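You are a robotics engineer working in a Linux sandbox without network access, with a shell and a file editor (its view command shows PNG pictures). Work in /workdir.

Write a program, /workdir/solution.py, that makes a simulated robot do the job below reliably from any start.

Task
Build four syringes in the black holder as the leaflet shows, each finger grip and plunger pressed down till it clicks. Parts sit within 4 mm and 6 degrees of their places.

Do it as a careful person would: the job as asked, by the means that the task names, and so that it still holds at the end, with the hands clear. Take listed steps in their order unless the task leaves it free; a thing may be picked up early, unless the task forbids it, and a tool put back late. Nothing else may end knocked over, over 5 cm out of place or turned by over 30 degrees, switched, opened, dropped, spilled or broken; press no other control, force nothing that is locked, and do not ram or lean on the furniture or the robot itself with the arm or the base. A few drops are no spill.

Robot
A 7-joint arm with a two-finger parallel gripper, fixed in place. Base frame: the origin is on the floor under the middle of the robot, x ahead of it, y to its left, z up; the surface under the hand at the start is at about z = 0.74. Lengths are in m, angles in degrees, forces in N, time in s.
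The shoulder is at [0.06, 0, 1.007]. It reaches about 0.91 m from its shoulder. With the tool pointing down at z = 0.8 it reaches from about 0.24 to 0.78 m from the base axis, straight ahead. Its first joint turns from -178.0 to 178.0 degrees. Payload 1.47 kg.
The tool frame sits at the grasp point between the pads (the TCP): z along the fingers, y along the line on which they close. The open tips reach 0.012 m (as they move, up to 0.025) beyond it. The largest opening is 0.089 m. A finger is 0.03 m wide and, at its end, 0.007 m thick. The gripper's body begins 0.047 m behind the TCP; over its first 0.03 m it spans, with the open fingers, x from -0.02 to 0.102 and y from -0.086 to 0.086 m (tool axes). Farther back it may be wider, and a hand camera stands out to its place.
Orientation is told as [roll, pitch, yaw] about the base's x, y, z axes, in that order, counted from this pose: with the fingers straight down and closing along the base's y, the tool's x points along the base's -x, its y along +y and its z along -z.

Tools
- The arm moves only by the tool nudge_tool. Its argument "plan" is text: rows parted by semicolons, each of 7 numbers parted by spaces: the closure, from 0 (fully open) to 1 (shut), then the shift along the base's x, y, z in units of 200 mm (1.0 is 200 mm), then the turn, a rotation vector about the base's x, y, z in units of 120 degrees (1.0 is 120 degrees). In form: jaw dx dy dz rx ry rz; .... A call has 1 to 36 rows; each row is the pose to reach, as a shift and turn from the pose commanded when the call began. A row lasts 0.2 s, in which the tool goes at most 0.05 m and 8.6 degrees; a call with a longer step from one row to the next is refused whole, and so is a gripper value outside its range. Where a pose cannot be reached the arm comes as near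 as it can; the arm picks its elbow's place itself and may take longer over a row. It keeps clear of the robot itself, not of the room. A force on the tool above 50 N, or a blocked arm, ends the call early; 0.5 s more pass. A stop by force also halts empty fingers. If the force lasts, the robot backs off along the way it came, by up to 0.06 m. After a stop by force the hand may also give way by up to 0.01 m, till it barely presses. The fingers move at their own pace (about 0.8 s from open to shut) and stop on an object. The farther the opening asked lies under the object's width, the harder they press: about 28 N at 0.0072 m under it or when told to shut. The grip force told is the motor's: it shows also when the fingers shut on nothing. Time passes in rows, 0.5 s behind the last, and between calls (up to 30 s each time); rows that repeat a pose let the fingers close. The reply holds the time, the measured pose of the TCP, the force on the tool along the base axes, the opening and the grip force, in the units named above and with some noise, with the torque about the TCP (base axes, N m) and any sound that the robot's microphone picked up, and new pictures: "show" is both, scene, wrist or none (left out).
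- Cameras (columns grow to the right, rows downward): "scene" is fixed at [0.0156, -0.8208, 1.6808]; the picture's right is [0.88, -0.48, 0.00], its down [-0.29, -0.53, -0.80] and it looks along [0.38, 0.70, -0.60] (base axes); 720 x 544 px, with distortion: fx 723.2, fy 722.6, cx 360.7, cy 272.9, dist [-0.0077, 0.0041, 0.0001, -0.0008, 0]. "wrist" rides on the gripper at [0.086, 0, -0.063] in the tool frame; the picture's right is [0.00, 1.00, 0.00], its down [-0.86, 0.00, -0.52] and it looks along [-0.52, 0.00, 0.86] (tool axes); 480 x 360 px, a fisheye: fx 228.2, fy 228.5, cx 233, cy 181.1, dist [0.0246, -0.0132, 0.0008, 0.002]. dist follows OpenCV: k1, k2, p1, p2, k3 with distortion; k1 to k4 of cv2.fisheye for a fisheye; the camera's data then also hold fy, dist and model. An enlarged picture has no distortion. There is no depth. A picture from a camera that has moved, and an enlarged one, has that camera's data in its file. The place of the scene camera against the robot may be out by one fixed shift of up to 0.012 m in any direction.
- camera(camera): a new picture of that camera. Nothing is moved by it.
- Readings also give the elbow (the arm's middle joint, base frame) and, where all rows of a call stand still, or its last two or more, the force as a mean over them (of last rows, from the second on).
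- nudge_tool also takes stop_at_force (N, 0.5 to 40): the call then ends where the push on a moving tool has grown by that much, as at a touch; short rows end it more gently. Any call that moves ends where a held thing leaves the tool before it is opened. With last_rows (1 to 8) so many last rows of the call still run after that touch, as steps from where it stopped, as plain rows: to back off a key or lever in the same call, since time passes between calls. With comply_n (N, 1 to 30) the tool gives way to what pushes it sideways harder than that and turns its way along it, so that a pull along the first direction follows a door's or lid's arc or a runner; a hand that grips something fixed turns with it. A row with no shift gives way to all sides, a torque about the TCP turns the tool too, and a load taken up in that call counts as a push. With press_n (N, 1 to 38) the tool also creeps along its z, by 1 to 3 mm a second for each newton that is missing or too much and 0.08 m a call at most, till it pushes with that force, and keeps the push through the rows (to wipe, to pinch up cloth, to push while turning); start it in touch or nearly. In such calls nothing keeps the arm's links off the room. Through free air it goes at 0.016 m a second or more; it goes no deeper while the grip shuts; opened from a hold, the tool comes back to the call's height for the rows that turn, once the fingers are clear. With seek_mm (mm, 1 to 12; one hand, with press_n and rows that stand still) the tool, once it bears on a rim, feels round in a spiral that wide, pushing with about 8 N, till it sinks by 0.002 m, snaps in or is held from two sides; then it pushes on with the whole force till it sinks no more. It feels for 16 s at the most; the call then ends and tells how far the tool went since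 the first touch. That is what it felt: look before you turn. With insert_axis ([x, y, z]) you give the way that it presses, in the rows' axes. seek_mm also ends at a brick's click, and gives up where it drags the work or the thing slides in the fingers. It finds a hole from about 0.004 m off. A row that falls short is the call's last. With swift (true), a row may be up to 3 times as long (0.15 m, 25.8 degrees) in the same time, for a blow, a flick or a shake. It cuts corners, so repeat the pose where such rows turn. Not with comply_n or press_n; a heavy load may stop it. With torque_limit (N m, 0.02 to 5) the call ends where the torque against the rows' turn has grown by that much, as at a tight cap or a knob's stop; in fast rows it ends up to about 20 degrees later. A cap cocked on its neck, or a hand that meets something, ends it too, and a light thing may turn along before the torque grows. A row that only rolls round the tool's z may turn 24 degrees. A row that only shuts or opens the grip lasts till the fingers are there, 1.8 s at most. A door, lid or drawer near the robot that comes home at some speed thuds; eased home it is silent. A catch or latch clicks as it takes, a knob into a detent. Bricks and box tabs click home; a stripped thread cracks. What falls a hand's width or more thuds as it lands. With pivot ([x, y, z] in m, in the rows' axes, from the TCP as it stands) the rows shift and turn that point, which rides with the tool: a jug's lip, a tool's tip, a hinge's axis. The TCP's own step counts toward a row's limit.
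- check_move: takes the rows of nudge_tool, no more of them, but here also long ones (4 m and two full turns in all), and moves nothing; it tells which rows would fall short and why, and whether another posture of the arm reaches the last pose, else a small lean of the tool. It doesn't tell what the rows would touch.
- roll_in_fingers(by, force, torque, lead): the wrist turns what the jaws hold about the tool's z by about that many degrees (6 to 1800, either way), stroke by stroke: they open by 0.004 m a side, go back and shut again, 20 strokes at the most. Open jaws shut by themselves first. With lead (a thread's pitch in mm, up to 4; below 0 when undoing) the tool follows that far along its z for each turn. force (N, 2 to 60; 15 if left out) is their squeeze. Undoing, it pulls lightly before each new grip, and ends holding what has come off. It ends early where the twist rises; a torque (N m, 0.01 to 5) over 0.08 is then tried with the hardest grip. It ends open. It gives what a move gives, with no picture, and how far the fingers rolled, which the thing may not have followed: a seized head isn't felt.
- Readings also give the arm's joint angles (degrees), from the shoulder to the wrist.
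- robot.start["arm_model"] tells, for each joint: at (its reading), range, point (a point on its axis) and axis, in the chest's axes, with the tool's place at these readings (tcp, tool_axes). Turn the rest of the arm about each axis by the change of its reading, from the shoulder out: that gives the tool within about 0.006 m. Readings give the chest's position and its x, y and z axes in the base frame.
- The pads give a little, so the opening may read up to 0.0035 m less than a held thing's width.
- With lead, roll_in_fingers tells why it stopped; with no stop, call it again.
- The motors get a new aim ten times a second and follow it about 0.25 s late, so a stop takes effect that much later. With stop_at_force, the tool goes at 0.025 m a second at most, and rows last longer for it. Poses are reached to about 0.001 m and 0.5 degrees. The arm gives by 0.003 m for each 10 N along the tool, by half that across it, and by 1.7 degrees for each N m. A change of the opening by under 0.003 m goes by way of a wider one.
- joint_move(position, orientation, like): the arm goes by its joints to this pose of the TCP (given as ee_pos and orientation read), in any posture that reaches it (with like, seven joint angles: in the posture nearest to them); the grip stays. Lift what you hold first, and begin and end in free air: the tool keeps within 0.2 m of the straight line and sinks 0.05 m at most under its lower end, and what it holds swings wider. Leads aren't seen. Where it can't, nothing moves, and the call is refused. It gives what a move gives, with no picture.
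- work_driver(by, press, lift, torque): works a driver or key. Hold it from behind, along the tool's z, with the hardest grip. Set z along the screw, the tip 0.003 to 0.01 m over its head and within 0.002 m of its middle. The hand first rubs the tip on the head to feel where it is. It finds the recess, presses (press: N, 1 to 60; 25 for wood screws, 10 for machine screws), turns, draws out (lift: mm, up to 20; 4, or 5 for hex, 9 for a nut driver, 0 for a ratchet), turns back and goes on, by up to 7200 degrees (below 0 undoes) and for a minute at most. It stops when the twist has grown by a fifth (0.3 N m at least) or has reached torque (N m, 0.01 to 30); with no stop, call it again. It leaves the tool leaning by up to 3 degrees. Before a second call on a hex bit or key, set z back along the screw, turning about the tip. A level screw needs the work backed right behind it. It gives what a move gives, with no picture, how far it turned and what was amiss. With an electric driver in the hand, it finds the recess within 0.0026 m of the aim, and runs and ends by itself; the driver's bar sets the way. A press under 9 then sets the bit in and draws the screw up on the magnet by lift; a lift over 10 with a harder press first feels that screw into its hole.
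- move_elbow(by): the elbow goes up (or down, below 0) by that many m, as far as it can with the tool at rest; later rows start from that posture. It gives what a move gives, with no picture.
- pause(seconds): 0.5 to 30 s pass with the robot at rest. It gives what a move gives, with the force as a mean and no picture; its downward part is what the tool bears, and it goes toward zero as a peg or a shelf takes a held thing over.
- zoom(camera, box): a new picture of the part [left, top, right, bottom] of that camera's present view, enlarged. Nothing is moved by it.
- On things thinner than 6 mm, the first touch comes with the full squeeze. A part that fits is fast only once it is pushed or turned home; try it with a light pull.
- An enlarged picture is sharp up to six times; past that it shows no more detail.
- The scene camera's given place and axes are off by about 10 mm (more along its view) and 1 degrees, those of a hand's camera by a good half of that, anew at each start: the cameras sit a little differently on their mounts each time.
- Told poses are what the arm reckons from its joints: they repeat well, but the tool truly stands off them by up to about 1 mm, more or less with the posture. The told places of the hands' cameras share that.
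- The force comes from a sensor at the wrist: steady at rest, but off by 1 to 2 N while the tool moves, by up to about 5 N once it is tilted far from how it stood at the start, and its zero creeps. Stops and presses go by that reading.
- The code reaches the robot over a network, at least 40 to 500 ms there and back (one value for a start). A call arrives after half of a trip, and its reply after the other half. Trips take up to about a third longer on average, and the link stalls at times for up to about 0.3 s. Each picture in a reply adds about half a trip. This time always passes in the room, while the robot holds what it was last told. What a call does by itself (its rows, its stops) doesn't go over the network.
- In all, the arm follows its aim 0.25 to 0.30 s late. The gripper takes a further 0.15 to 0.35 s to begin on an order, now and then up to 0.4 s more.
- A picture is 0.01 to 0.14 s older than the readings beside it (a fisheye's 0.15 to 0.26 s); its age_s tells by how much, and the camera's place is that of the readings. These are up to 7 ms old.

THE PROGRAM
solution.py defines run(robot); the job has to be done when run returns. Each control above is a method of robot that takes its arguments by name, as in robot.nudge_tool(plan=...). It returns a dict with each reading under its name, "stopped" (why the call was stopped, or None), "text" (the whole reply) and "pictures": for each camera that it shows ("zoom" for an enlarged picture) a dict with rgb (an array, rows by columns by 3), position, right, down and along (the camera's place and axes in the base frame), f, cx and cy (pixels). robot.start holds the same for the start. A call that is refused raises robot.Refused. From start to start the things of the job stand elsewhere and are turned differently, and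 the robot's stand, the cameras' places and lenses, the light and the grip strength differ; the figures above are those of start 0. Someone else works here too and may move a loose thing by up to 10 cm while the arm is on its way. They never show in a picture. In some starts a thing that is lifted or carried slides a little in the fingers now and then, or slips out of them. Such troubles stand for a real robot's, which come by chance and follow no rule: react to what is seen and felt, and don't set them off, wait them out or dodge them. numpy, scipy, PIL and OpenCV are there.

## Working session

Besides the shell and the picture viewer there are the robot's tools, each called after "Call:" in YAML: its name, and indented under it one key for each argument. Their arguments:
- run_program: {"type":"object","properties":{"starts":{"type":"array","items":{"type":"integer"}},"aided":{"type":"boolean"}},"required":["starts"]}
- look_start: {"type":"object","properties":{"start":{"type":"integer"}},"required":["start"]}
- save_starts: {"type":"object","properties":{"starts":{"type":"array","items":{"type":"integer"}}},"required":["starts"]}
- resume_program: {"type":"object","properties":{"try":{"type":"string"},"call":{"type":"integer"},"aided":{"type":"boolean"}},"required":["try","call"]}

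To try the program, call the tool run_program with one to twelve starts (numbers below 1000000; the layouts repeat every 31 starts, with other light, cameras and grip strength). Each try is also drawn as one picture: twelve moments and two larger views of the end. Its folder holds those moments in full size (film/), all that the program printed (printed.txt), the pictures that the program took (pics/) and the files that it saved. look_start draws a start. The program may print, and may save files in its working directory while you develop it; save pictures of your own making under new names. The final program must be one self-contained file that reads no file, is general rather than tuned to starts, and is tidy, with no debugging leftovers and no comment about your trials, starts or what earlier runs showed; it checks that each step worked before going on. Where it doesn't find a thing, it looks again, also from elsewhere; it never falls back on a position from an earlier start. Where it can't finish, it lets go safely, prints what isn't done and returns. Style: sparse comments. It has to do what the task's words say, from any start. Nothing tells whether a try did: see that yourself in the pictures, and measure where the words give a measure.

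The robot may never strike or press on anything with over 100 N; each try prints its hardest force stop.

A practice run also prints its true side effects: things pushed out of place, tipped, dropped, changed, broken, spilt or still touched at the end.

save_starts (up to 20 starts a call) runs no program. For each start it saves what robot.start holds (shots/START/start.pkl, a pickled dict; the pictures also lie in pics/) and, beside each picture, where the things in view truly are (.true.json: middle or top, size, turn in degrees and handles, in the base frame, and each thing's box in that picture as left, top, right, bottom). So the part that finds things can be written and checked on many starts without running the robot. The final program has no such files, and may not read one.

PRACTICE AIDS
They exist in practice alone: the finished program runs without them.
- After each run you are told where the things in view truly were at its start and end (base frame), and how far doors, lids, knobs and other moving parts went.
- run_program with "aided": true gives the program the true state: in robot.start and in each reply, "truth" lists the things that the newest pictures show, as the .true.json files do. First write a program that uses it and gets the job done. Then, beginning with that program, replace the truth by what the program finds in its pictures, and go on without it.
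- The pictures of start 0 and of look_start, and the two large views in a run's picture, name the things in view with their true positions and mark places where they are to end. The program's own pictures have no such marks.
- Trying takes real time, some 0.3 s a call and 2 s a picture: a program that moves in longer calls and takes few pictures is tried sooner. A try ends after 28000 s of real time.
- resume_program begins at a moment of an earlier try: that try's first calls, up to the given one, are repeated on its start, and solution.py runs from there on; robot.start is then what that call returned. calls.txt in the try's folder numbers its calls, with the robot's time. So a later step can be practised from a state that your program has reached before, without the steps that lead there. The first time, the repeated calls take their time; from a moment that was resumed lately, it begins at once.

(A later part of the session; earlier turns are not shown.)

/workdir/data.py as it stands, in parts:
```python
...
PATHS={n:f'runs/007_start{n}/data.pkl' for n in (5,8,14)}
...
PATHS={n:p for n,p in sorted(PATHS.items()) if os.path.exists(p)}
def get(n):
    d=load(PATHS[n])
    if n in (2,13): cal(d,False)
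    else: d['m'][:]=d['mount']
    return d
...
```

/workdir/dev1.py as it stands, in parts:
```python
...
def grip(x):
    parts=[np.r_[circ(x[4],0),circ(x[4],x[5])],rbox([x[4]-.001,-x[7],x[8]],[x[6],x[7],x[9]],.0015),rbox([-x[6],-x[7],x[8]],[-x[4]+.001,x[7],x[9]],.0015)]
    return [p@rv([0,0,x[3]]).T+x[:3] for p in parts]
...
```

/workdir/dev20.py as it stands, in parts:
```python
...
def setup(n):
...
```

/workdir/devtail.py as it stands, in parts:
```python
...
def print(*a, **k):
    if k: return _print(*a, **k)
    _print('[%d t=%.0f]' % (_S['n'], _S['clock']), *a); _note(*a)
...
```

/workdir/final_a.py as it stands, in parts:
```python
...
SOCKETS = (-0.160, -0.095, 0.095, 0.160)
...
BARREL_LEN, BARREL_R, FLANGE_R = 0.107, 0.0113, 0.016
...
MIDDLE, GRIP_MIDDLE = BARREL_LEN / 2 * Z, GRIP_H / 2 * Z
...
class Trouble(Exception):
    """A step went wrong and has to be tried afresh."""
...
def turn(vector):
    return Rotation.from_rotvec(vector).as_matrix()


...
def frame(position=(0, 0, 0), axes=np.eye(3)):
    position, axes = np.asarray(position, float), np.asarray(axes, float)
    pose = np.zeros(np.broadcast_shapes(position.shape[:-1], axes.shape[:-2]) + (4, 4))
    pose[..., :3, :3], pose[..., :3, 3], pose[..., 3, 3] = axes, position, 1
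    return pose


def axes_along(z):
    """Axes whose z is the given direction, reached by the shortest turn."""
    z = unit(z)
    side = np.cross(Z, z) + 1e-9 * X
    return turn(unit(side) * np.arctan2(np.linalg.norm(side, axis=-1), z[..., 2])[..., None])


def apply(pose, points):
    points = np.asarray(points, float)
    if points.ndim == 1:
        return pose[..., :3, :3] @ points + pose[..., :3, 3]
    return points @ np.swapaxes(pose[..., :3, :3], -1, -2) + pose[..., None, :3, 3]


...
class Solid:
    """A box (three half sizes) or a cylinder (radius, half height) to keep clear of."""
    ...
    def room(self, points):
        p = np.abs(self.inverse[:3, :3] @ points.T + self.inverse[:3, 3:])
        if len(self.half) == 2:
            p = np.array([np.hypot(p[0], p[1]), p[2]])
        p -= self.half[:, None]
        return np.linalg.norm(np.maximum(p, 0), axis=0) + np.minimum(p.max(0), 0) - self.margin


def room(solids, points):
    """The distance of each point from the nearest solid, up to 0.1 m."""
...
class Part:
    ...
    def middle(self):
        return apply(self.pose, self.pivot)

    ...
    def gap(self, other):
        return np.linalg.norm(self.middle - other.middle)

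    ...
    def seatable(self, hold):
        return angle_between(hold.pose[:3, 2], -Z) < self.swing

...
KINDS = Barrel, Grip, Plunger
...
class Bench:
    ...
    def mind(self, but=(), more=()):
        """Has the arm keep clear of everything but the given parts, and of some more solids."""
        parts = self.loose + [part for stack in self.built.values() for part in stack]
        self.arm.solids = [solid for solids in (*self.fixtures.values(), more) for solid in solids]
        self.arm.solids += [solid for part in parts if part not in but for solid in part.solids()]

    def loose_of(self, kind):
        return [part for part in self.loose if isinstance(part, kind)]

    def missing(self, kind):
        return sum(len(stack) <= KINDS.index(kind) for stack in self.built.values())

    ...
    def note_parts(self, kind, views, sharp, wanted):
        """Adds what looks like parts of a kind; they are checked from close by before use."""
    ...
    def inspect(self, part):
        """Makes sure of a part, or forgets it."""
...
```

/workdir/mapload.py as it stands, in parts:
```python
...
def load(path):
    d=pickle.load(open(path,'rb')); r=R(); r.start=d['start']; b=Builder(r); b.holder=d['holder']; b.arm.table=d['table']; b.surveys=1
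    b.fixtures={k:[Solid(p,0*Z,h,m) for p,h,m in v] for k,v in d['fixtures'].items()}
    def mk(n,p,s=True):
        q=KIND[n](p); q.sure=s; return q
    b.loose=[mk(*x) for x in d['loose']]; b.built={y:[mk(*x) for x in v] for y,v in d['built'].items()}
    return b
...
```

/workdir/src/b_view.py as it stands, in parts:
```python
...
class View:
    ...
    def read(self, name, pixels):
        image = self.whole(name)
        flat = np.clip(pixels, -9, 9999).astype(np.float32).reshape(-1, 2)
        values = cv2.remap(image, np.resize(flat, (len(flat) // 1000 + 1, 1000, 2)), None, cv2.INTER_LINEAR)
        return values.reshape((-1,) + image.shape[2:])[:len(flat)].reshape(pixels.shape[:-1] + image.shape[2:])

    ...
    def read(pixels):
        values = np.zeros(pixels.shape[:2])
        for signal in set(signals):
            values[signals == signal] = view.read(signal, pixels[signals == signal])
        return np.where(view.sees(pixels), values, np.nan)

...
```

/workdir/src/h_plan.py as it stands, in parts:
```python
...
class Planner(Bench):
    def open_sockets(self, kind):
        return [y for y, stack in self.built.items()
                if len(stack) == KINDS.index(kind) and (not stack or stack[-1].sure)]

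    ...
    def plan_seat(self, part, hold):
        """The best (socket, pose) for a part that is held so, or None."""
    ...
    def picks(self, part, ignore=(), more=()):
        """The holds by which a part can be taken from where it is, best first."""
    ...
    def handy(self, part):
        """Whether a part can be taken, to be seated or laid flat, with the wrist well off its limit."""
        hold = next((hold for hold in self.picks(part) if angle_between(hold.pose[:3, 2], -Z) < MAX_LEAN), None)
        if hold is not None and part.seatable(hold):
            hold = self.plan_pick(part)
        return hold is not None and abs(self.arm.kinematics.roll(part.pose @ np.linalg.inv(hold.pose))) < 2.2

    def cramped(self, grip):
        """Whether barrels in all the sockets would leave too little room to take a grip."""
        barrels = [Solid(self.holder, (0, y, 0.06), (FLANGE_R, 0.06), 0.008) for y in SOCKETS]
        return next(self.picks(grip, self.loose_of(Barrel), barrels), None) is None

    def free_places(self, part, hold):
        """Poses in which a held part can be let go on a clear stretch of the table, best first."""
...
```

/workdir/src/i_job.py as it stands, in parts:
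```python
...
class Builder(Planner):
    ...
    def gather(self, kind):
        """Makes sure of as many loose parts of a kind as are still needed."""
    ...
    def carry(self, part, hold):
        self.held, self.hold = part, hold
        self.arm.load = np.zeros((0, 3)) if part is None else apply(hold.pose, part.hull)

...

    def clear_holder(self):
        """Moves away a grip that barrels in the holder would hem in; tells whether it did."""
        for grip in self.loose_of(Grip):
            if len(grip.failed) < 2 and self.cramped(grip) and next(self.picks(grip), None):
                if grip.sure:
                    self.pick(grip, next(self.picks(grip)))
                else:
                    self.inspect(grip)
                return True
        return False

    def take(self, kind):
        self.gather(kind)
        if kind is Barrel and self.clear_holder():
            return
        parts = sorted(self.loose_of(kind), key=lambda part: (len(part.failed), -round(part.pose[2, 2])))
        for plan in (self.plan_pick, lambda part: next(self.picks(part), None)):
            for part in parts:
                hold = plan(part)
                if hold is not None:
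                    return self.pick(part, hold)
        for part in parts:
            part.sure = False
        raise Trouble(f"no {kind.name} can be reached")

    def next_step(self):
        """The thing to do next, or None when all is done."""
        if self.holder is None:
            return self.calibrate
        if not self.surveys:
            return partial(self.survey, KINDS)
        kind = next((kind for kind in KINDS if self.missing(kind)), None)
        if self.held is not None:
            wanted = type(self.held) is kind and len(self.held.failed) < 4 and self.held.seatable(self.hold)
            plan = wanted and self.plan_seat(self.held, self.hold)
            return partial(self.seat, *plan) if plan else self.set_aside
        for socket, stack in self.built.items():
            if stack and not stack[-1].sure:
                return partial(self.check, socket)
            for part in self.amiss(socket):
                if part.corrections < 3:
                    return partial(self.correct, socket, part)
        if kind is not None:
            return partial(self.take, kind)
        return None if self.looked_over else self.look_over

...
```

```bash
cd /workdir; python3 - <<'E'
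def sub(f,old,new):
    p='src/'+f; s=open(p).read(); assert s.count(old)==1,(f,old); open(p,'w').write(s.replace(old,new))
sub('h_plan.py','''    def cramped(self, grip):
        """Whether barrels in all the sockets would leave too little room to take a grip."""
        barrels = [Solid(self.holder, (0, y, 0.06), (FLANGE_R, 0.06), 0.008) for y in SOCKETS]
        return next(self.picks(grip, self.loose_of(Barrel), barrels), None) is None
''','''    def any_pick(self, part, ignore=(), more=()):
        return next(self.picks(part, ignore, more), None)

    def cramped(self, part):
        """Whether barrels in all the sockets would leave too little room to take a part."""
        barrels = [Solid(self.holder, (0, y, 0.06), (FLANGE_R, 0.06), 0.008) for y in SOCKETS]
        return self.any_pick(part, self.loose_of(Barrel), barrels) is None

    def blockers(self, part):
        """The loose parts round a part, nearest first, if it could be taken without them."""
        others = sorted((other for other in self.loose if 0 < part.gap(other) < 0.16), key=part.gap)
        return others if others and self.any_pick(part, others) else []

    def choose(self, parts):
        """One of the parts, or else one that is in their way, with a hold for it; or None."""
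        blockers = (other for part in parts for other in self.blockers(part))
        for plan, group in ((self.plan_pick, parts), (self.any_pick, parts), (self.any_pick, blockers)):
            for part in group:
                hold = plan(part)
                if hold is not None:
                    return part, hold
        return None
''')
s=open('src/i_job.py').read()
a=s.index('    def clear_holder'); b=s.index('    def next_step')
s=s[:a]+'''    def take(self, kind):
        """Picks up a part of a kind, but first whatever barrels in the holder would hem in."""
        self.gather(kind)
        parts = sorted(self.loose_of(kind), key=lambda part: (len(part.failed), -round(part.pose[2, 2])))
        early = parts + self.loose_of(Grip) if kind is Barrel else []
        choice = self.choose([part for part in early if len(part.failed) < 2 and self.cramped(part)]) or self.choose(parts)
        if choice is None:
            for part in parts:
                part.sure = False
            raise Trouble(f"no {kind.name} can be reached")
        if choice[0].sure:
            self.pick(*choice)
        else:
            self.inspect(choice[0])

'''+s[b:]
open('src/i_job.py','w').write(s)
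E
cat > dev51.py <<'E'
# collects scenes for the random-layout test
from dev20 import *
out=[]
for n in PATHS:
    b=setup(n); b.note_parts(Plunger,[get(n)['V'](w) for w,f in get(n)['survey']],[],b.on_table) if False else None
    fx={k:[(np.linalg.inv(x.inverse),x.half,x.margin) for x in v] for k,v in b.fixtures.items()}
    fx['rack']=[(frame((*p.middle[:2],0.74+0.0155)),np.array((0.043,0.0155)),0.002) for p in b.loose_of(Plunger)]
    d=dict(start=b.arm.robot.start,holder=b.holder,table=0.74,fixtures=fx,loose=[(p.name,p.pose,True) for p in b.loose],built={y:[] for y in SOCKETS})
    pickle.dump(d,open(f'maps/m{n}.pkl','wb'))
E
mkdir -p maps; python3 dev51.py; cp runs/024_start21/map0.pkl maps/m21.pkl
cat > dev52.py <<'E'
# the planner alone on random layouts: python3 dev52.py first last
exec(open('/workdir/mapload.py').read())
import os
MAPS=sorted(glob.glob('/workdir/maps/m*.pkl'))
POOL={k:[apply(np.linalg.inv(b.holder),p.middle)[:2] for b in map(load,MAPS) for p in b.loose_of(k)[:4]] for k in (Barrel,Grip)}
def layout(seed):
    rng=np.random.default_rng(seed); b=load(MAPS[rng.integers(len(MAPS))]); b.loose=b.loose_of(Plunger)[:4]
    for kind in (Barrel,)*4+(Grip,)*4:
        lying=rng.uniform()<0.2
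        while True:
            c=apply(b.holder,(*(POOL[kind][rng.integers(len(POOL[kind]))]+rng.normal(0,0.03,2)),0)); a=rng.uniform(0,2*np.pi)
            if kind is Grip: P=frame(c,turn(a*Z))
            elif lying: P=frame(c+0.0125*Z,axes_along((np.cos(a),np.sin(a),0.047)))@frame(-MIDDLE)
            else: P=frame(c)
            p=kind(P); p.sure=True; b.mind()
            if room(b.arm.solids,p.points).min()>0 and np.linalg.norm(p.middle-b.arm.kinematics.shoulder)<0.91: break
        b.loose.append(p)
    return b
def play(b,log):
    def pick(part,hold): b.loose.remove(part); b.carry(part,hold)
    b.pick=pick; b.gather=lambda kind:None
    for p in b.loose: p.sure=True
    for _ in range(60):
        kind=next((k for k in KINDS if b.missing(k)),None)
        if kind is None: return True
        try: b.take(kind)
        except Trouble:
            H=np.linalg.inv(b.holder)
            log.append('STUCK %s '%kind.name+' '.join('%s r%.2f t%.0f'%(apply(H,p.middle)[:2].round(2),np.linalg.norm((p.middle-b.arm.kinematics.shoulder)[:2]),90-90*p.pose[2,2]) for p in b.loose_of(kind))); return False
        part,hold=b.held,b.hold
        plan=type(part) is kind and part.seatable(hold) and b.plan_seat(part,hold)
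        if plan: part.pose=plan[1]; b.built[plan[0]].append(part)
        else:
            pl=[]
            for pose in itertools.islice(b.free_places(part,hold),25):
                pl.append(pose)
                if not b.open_sockets(type(part)) or b.handy(type(part)(pose)): pl=[pose]; break
            if not pl: log.append('NOROOM '+part.name); return False
            q=type(part)(pl[0]); q.sure=True; q.failed.append(pl[0]@np.linalg.inv(hold.pose)); b.loose.append(q); log.append(part.name[0]+('' if type(part) is kind else '!'))
        b.carry(None,None)
    log.append('LOOP'); return False
if __name__=='__main__':
    seeds=range(int(sys.argv[1]),int(sys.argv[2])) if len(sys.argv)==3 else [int(a) for a in sys.argv[2:]]; ok=0; aside=0; t=time.time()
    for seed in seeds:
        b=layout(seed); log=[]; r=play(b,log); ok+=r; aside+=len(log)-(not r)
        if not r or len(log)>3: print(seed,r,' '.join(log),flush=True)
    print(ok,'of',len(seeds),'asides',aside,'%.0fs'%(time.time()-t))
E
export OMP_NUM_THREADS=1 OPENBLAS_NUM_THREADS=1; (timeout 550 python3 dev52.py 0 60 > v/r1.txt 2>&1 & timeout 550 python3 dev52.py 60 120 > v/r2.txt 2>&1; wait); cat v/r1.txt v/r2.txt | cut -c1-200
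```

```text
17 False STUCK barrel [0.13 0.32] r0.72 t86
31 False STUCK barrel [0.06 0.47] r0.83 t86
40 False STUCK barrel [0.15 0.34] r0.80 t86
48 False STUCK barrel [0.13 0.42] r0.85 t86
56 of 60 asides 13 288s
61 False STUCK barrel [0.06 0.1 ] r0.66 t86
63 False b STUCK finger grip [0.16 0.07] r0.75 t0
65 False STUCK barrel [0.17 0.37] r0.75 t86
68 False f! STUCK barrel [0.14 0.36] r0.83 t86
71 False STUCK barrel [0.2  0.38] r0.81 t86
72 False STUCK barrel [0.17 0.3 ] r0.74 t86
73 False STUCK barrel [0.14 0.2 ] r0.72 t86 [0.18 0.41] r0.87 t86
88 False STUCK barrel [0.08 0.51] r0.86 t86
93 False b STUCK barrel [0.08 0.5 ] r0.79 t86
98 False p! f STUCK finger grip [0.14 0.09] r0.75 t0
104 False STUCK barrel [0.08 0.46] r0.77 t86
107 False STUCK barrel [-0.01  0.48] r0.78 t86
119 False STUCK barrel [0.12 0.21] r0.75 t86
47 of 60 asides 22 267s
```

```bash
cd /workdir && ls && wc -l src/*.py final_a.py
```

```text
base.py
collect.py
data.py
dev1.py
dev10.py
dev11.py
dev12.py
dev13.py
dev14.py
dev15.py
dev16.py
dev17.py
dev18.py
dev19.py
dev2.py
dev20.py
dev21.py
dev22.py
dev23.py
dev24.py
dev25.py
dev26.py
dev27.py
dev28.py
dev29.py
dev3.py
dev30.py
dev31.py
dev32.py
dev33.py
dev34.py
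dev35.py
dev36.py
dev37.py
dev38.py
dev39.py
dev4.py
dev40.py
dev41.py
dev42.py
dev43.py
dev44.py
dev45.py
dev46.py
dev47.py
dev48.py
dev49.py
dev5.py
dev50.py
dev51.py
dev52.py
dev6.py
dev7.py
dev8.py
dev9.py
devdump.py
devflip.py
devinject.py
devtail.py
devturn.py
final_a.py
fits.pkl
h0.npy
lib.py
mapload.py
maps
mk.sh
o1.txt
o2.txt
par.sh
pics
pl.pkl
runs
rv.py
seated.pkl
sheet.py
shots
show.sh
sides.pkl
solution.py
src
src_v1
src_v2
src_v3
start0
top.log
v
   174 src/a_geometry.py
   346 src/b_view.py
   246 src/c_find.py
   184 src/d_arm.py
   118 src/e_move.py
   225 src/f_parts.py
   219 src/g_bench.py
   113 src/h_plan.py
   305 src/i_job.py
  1922 final_a.py
  3852 total
```

```bash
cd /workdir && cat src/h_plan.py src/i_job.py
```

```text
# ---------------------------------------------------------------- choosing holds and places

class Planner(Bench):
    def open_sockets(self, kind):
        return [y for y, stack in self.built.items()
                if len(stack) == KINDS.index(kind) and (not stack or stack[-1].sure)]

    def can_leave(self, tool, hand, load):
        """Whether the empty hand can come and go along its axis, and the laden one rise."""
        arm, hover = self.arm, backed(tool, HOVER)
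        return (arm.space(between([hover, tool], 0.012), hand).min() > 0 and arm.possible(hover, hand)
                and arm.way_up(hover, hand) and arm.way_up(tool, np.vstack([hand, load])))

    @staticmethod
    def perch(part, hold, seat):
        """The tool pose over a seat, moved aside if the held part would hide the seat from the camera."""
        tool = shifted(seat, (part.entry + part.rise) * Z) @ np.linalg.inv(hold.pose)
        aside = (apply(tool, LENS) - seat[:3, 3]) * (1, 1, 0)
        return shifted(tool, -unit(aside) * np.clip(0.08 - np.linalg.norm(aside), 0, 0.045))

    def plan_seat(self, part, hold):
        """The best (socket, pose) for a part that is held so, or None."""
        arm, kind, hand = self.arm, type(part), hand_points(hold.width, hold.width + 0.01)
        laden = np.vstack([hand, apply(hold.pose, part.hull)])
        others = [other.middle[:2] for other in self.loose_of(kind) if other is not part]

        def crowding(socket):
            gaps = np.linalg.norm(np.reshape(others, (-1, 2)) - apply(self.holder, socket * Y)[:2], axis=1)
            return 12 * np.maximum(0.15 - gaps, 0).sum() + RNG.uniform(0, 0.1 + 0.5 * len(part.failed))

        for socket in sorted(self.open_sockets(kind), key=crowding):
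            seats = np.array([self.seat_of(kind, socket, spin) for spin in kind.spins])
            tools = seats @ np.linalg.inv(hold.pose)
            costs = RNG.uniform(0, 0.1 + 0.5 * len(part.failed), len(tools))
            costs += 0.1 * np.abs(arm.kinematics.roll(tools)) + 0.4 * (tools[:, :3, 0] @ self.holder[:3, 1]) ** 4
            self.mind([part, *self.built[socket][-1:]])
            for i in itertools.islice(arm.options(tools, costs, hand), 6):
                if arm.possible(backed(tools[i], HOVER), hand) and arm.way_up(self.perch(part, hold, seats[i]), laden):
                    return socket, seats[i]
        return None

    def picks(self, part, ignore=(), more=()):
        """The holds by which a part can be taken from where it is, best first."""
        for width, poses, costs in part.holds():
            hand, tools = hand_points(width, width + 0.01), part.pose @ np.linalg.inv(poses)
            for tool in part.failed:
                costs = costs + 3 * np.maximum(1 - np.linalg.norm(tools[:, :3, :3] - tool[:3, :3], axis=(1, 2)), 0)
            self.mind([part, *ignore], more)
            for i in itertools.islice(self.arm.options(tools, costs, hand), 40):
                self.mind([part, *ignore], more)
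                if self.can_leave(tools[i], hand, apply(poses[i], part.hull)):
                    spare = np.clip(self.arm.space(tools[i], hand) - 0.003, 0, 0.005)
                    yield Hold(poses[i], width, width + 0.01 + 2 * spare)

    def plan_pick(self, part):
        """The best hold by which a part can be both taken and seated, or None."""
        holds = (hold for hold in self.picks(part) if part.seatable(hold))
        return next((hold for hold in itertools.islice(holds, 12) if self.plan_seat(part, hold)), None)

    def handy(self, part):
        """Whether a part can be taken, to be seated or laid flat, with the wrist well off its limit."""
        hold = next((hold for hold in self.picks(part) if angle_between(hold.pose[:3, 2], -Z) < MAX_LEAN), None)
        if hold is not None and part.seatable(hold):
            hold = self.plan_pick(part)
        return hold is not None and abs(self.arm.kinematics.roll(part.pose @ np.linalg.inv(hold.pose))) < 2.2

    def any_pick(self, part, ignore=(), more=()):
        return next(self.picks(part, ignore, more), None)

    def cramped(self, part):
        """Whether barrels in all the sockets would leave too little room to take a part."""
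        barrels = [Solid(self.holder, (0, y, 0.06), (FLANGE_R, 0.06), 0.008) for y in SOCKETS]
        return self.any_pick(part, self.loose_of(Barrel), barrels) is None

    def blockers(self, part):
        """The loose parts round a part, nearest first, if it could be taken without them."""
        others = sorted((other for other in self.loose if 0 < part.gap(other) < 0.16), key=part.gap)
        return others if others and self.any_pick(part, others) else []

    def choose(self, parts):
        """One of the parts, or else one that is in their way, with a hold for it; or None."""
        blockers = (other for part in parts for other in self.blockers(part))
        for plan, group in ((self.plan_pick, parts), (self.any_pick, parts), (self.any_pick, blockers)):
            for part in group:
                hold = plan(part)
                if hold is not None:
                    return part, hold
        return None

    def free_places(self, part, hold):
        """Poses in which a held part can be let go on a clear stretch of the table, best first."""
        arm, hand = self.arm, hand_points(hold.width, hold.width + 0.01)
        self.mind()
        spots = apply(self.holder, grid(np.arange(-0.28, 0.13, 0.03), np.arange(-0.4, 0.5, 0.03), [0.01]))
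        reach = np.linalg.norm((spots - arm.kinematics.shoulder)[:, :2], axis=1)
        clear = room(arm.solids, spots[:, None] + circle(0.06, 0, 8)).min(1)
        costs = 30 * np.maximum(0.08 - clear, 0) + 8 * np.abs(reach - part.spot)
        costs += np.linalg.norm(spots - part.middle, axis=1)
        poses, prices = [], []
        for up, cost in part.ups(hold):
            level = -(part.hull @ up).min()
            level += np.clip(0.005 - level - (apply(np.linalg.inv(hold.pose), hand) @ up).min(), 0, part.fall)
            for i, yaw in itertools.product(np.argsort(costs)[:12], np.radians(np.arange(0, 360, 30))):
                axes = turn(yaw * Z) @ axes_along(up).T
                poses.append(frame((*(spots[i] - axes @ part.pivot)[:2], arm.table + level), axes))
                prices.append(costs[i] + cost + RNG.uniform())
        tools = np.array(poses) @ np.linalg.inv(hold.pose)
        for i in arm.options(shifted(tools, 0.002 * Z), np.array(prices), hand):
            self.mind()
            if arm.kinematics.easy(tools[i]) and self.can_leave(tools[i], hand, apply(hold.pose, part.hull)):
                yield poses[i]


# ---------------------------------------------------------------- building

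class Builder(Planner):
    def __init__(self, robot):
        super().__init__(robot)
        self.held = self.hold = None
        self.looked_over = False

    def gather(self, kind):
        """Makes sure of as many loose parts of a kind as are still needed."""
        for surveys in range(3):
            while True:
                parts = self.loose_of(kind)
                if sum(part.sure for part in parts) >= self.missing(kind):
                    self.loose = [part for part in self.loose if part.sure or part not in parts]
                    self.lost = [part for part in self.lost if not isinstance(part, kind)]
                    return
                doubtful = [part for part in parts if not part.sure]
                if self.lost:
                    self.look_around(self.lost.pop())
                elif doubtful:
                    self.inspect(max(doubtful, key=lambda part: len(part.failed)))
                else:
                    break
            if parts and surveys:
                return
            self.survey([kind])
        raise Trouble(f"no {kind.name} is to be found")

    def carry(self, part, hold):
        self.held, self.hold = part, hold
        self.arm.load = np.zeros((0, 3)) if part is None else apply(hold.pose, part.hull)

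    def holding(self):
        return self.held is not None and self.arm.width > 0.5 * self.hold.width

    def let_go(self, gape):
        self.arm.set_opening(gape)
        self.carry(None, None)
        self.arm.follow([backed(self.arm.aim, HOVER)], step=0.012)
        self.arm.rest()

    def look_again(self, part):
        before = part.points
        seen = part.fit([self.arm.close_up(before, 0.012)], self.arm.table)
        if not seen or np.abs(part.points - before).max() > 0.006:
            part.sure = False
            raise Trouble(f"a {part.name} is not where it was")

    def grasp(self, part, hold):
        arm, grasp = self.arm, np.linalg.inv(hold.pose)
        part.failed.append(part.pose @ grasp)
        self.mind()
        arm.set_opening(hold.gape)
        arm.travel(backed(part.pose @ grasp, HOVER))
        self.look_again(part)
        try:
            arm.go([backed(part.pose @ grasp, HOVER - 0.01), part.pose @ grasp], step=0.005, stop_at_force=4)
            arm.rest()
            self.look_again(part)
            arm.go([part.pose @ grasp], step=0.002, stop_at_force=4)
            arm.set_opening(0)
            if not hold.width - 0.005 < arm.width < hold.width + 0.003:
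                raise Trouble(f"the fingers missed a {part.name}")
        except Trouble:
            part.sure = False
            self.let_go(hold.gape)
            raise
        self.carry(part, hold)
        part.failed.clear()

    def pick(self, part, hold):
        self.grasp(part, hold)
        self.loose.remove(part)
        self.mind()
        self.arm.go([shifted(self.arm.aim, 0.005 * Z)], step=0.003, stop_at_force=8)

    def tool_for(self, pose, shift):
        return shifted(pose, shift) @ np.linalg.inv(self.hold.pose)

    def height_over(self, goal):
        return (self.arm.pose @ self.hold.pose - goal)[2, 3]

    def measure(self, also=()):
        """Measures how the part sits in the fingers; gives the picture."""
        arm, part = self.arm, self.held
        part.pose = arm.pose @ self.hold.pose
        view = arm.close_up(np.vstack([part.points, *also]), 0.012)
        if isinstance(part, Plunger):
            view.mask = "filled"
        pinch = arm.pose @ frame(0.014 * Z)
        swings = np.radians([(0, swing, 0) for swing in (-24, -16, -8, 8, 16, 24)] + [(-9, 0, 0), (9, 0, 0)])
        if not part.fit([view], None, pinch @ frame(axes=turn(swings)) @ np.linalg.inv(pinch) @ part.pose):
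            raise Trouble(f"the {part.name} is hard to make out in the fingers")
        self.carry(part, self.hold._replace(pose=np.linalg.inv(arm.pose) @ part.pose))
        return view

    def mouth(self, socket, view):
        """How far the opening that takes the next part lies off its socket's axis."""
        for part in self.built[socket][-1:]:
            part.sure = part.fit_seated(view, self.arm.table, self.seat_of(type(part), socket))
            if not part.sure:
                raise Trouble(f"a {part.name} is not to be seen in its place")
            top = apply(part.pose, part.hull[:, 2].max() * Z)
            return (top - apply(self.holder, socket * Y)) * (1, 1, 0)
        return 0 * Z

    def press_to(self, tools, force, step=0.0015):
        """Goes slowly through poses or to a touch; tells whether it touched."""
        stopped = self.arm.follow(tools, step=step, stop_at_force=force)
        if stopped and "force" not in stopped:
            raise Trouble(stopped)
        return bool(stopped)

    def caught(self, goal):
        return self.height_over(goal) < self.held.entry - self.held.play

    def push_home(self, goal, off):
        """Lowers the held part till it is home or stuck; tells whether it is caught in its seat."""
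        part, clicks = self.held, self.arm.clicks
        if isinstance(part, Rod):
            ways = [off + (part.entry - 0.012) * Z, 0.004 * Z]
            ways = [self.tool_for(goal, way) for way in ways if way[2] < self.height_over(goal)]
            if ways and self.press_to(ways, 5, 0.004) and not self.caught(goal):
                return False
            off = 0 * Z
        for force in (4, 7, 11):
            touched = self.press_to([self.tool_for(goal, off - 0.007 * Z)], force)
            if self.arm.clicks > clicks or (isinstance(part, Barrel) and touched and self.height_over(goal) < 0.003):
                return True
            if not self.caught(goal):
                if isinstance(part, Grip):
                    self.arm.seek()
                break
        return self.arm.clicks > clicks or self.caught(goal)

    def leave(self, socket, clicks):
        """Lets go of the part in a socket and looks how it sits."""
        part = self.held
        part.pose = self.arm.pose @ self.hold.pose
        if part not in self.built[socket]:
            self.built[socket].append(part)
        self.built[socket][-1].sure = False
        self.let_go(self.hold.width + 0.01)
        part.clicked |= self.arm.clicks > clicks
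        self.confirm(socket)

    def seat(self, socket, goal):
        arm, part = self.arm, self.held
        part.failed.append(goal)
        self.mind()
        arm.travel(self.perch(part, self.hold, goal))
        off = self.mouth(socket, self.measure([apply(goal, circle(0.025, part.entry + z, 8)) for z in (0, -0.02)]))
        clicks = arm.clicks
        try:
            arm.go([self.tool_for(goal, off + (part.entry + z) * Z) for z in (0.012, 0.004)], step=0.012)
            if not self.push_home(goal, off):
                self.press_to([shifted(arm.aim, (part.entry + 0.008 - self.height_over(goal)) * Z)], 10, 0.004)
                if arm.clicks == clicks:
                    raise Trouble(f"a {part.name} did not go in")
                self.press_to([self.tool_for(goal, -0.002 * Z)], 3)
        except Trouble:
            arm.rest()
            if self.holding() and arm.clicks == clicks and not self.caught(goal):
                raise
        part.failed.clear()
        self.leave(socket, clicks)

    def astray(self, socket):
        """How far a socket's finger grip is off its place, and by how much it is turned."""
        pose, seat = self.built[socket][1].pose, self.seat_of(Grip, socket)
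        return np.linalg.norm((pose - seat)[:2, 3]), abs(wrap(2 * (heading(pose[:3, 0]) - heading(seat[:3, 0])))) / 2

    def amiss(self, socket, slack=0.6):
        """The parts in a socket that have not clicked or sit askew."""
        stack = self.built[socket]
        askew = len(stack) > 1 and np.any(np.array(self.astray(socket)) > slack * np.array([0.004, np.radians(5.5)]))
        return [part for part in stack[:0:-1] if not part.clicked or (askew and part is stack[1])]

    def correct(self, socket, part):
        """Takes hold of a part in its socket, sets it straight and presses it home."""
        arm, kind = self.arm, type(part)
        part.corrections += 1
        hold = next(self.picks(part, self.built[socket]), None)
        if hold is None:
            raise Trouble(f"a {part.name} in the holder cannot be reached")
        self.built[socket][-1].sure = False
        self.grasp(part, hold)
        clicks = arm.clicks
        try:
            seats = [self.seat_of(kind, socket, spin) for spin in kind.spins]
            goal = max(seats, key=lambda seat: seat[:3, 0] @ part.pose[:3, 0])
            self.press_to([self.tool_for(goal, max(0.0005, self.height_over(goal)) * Z)], 8)
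            if not part.clicked:
                self.push_home(goal, 0 * Z)
        finally:
            self.leave(socket, clicks)

    def set_aside(self):
        """Puts the held part down on a clear stretch of the table, if it can, where it is easy to take."""
        arm, part, places = self.arm, self.held, []
        for pose in itertools.islice(self.free_places(part, self.hold), 25):
            places.append(pose)
            if not self.open_sockets(type(part)) or self.handy(type(part)(pose)):
                places = [pose]
                break
        if not places:
            raise Trouble(f"there is no room to put a {part.name} down")
        self.mind()
        arm.travel(self.tool_for(places[0], 0.03 * Z))
        with contextlib.suppress(Trouble):
            self.measure()
        self.press_to([self.tool_for(places[0], 0.006 * Z)], 4, 0.005)
        self.press_to([self.tool_for(places[0], -0.004 * Z)], 3)
        self.loose.append(type(part)(arm.pose @ self.hold.pose))
        self.loose[-1].failed.append(arm.pose)
        self.let_go(self.hold.width + 0.02)

    def put_down_here(self):
        self.press_to([shifted(self.arm.aim, (self.arm.table - self.arm.aim[2, 3]) * Z)], 3, 0.005)
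        self.let_go(self.hold.width + 0.02)

    def take(self, kind):
        """Picks up a part of a kind, but first whatever barrels in the holder would hem in."""
        self.gather(kind)
        parts = sorted(self.loose_of(kind), key=lambda part: (len(part.failed), -round(part.pose[2, 2])))
        early = parts + self.loose_of(Grip) if kind is Barrel else []
        choice = self.choose([part for part in early if len(part.failed) < 2 and self.cramped(part)]) or self.choose(parts)
        if choice is None:
            for part in parts:
                part.sure = False
            raise Trouble(f"no {kind.name} can be reached")
        if choice[0].sure:
            self.pick(*choice)
        else:
            self.inspect(choice[0])

    def next_step(self):
        """The thing to do next, or None when all is done."""
        if self.holder is None:
            return self.calibrate
        if not self.surveys:
            return partial(self.survey, KINDS)
        kind = next((kind for kind in KINDS if self.missing(kind)), None)
        if self.held is not None:
            wanted = type(self.held) is kind and len(self.held.failed) < 4 and self.held.seatable(self.hold)
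            plan = wanted and self.plan_seat(self.held, self.hold)
            return partial(self.seat, *plan) if plan else self.set_aside
        for socket, stack in self.built.items():
            if stack and not stack[-1].sure:
                return partial(self.check, socket)
            for part in self.amiss(socket):
                if part.corrections < 3:
                    return partial(self.correct, socket, part)
        if kind is not None:
            return partial(self.take, kind)
        return None if self.looked_over else self.look_over

    def look_over(self):
        self.looked_over = True
        for stack in self.built.values():
            stack[-1].sure = False

    def recover(self):
        self.arm.rest()
        if self.held is not None and not self.holding():
            self.held.pose = self.arm.pose @ self.hold.pose
            self.lost.append(self.held)
            self.carry(None, None)

    def attempt(self, step):
        """Does a step; tells whether it went well."""
        try:
            step()
        except (Trouble, self.arm.robot.Refused) as trouble:
            print(f"Setback: {trouble}.")
            self.recover()
            return False
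        return True

    def build(self):
        setbacks = 0
        for _ in range(MAX_STEPS):
            step = self.next_step()
            if step is None or setbacks > MAX_SETBACKS:
                break
            setbacks += not self.attempt(step)
        for step in (self.set_aside, self.set_aside, self.put_down_here):
            if self.held is not None:
                self.attempt(step)
        self.mind()
        self.attempt(self.arm.unwind)

    def report(self):
        faults = [f"{self.missing(kind)} x {kind.name} not fitted" for kind in KINDS if self.missing(kind)]
        faults += [f"a {part.name} is not properly seated" for socket in SOCKETS for part in self.amiss(socket, 1)]
        print("Not done: " + "; ".join(faults) + "." if faults else "All four syringes are built.")


def run(robot):
    builder = Builder(robot)
    builder.build()
    builder.report()
```

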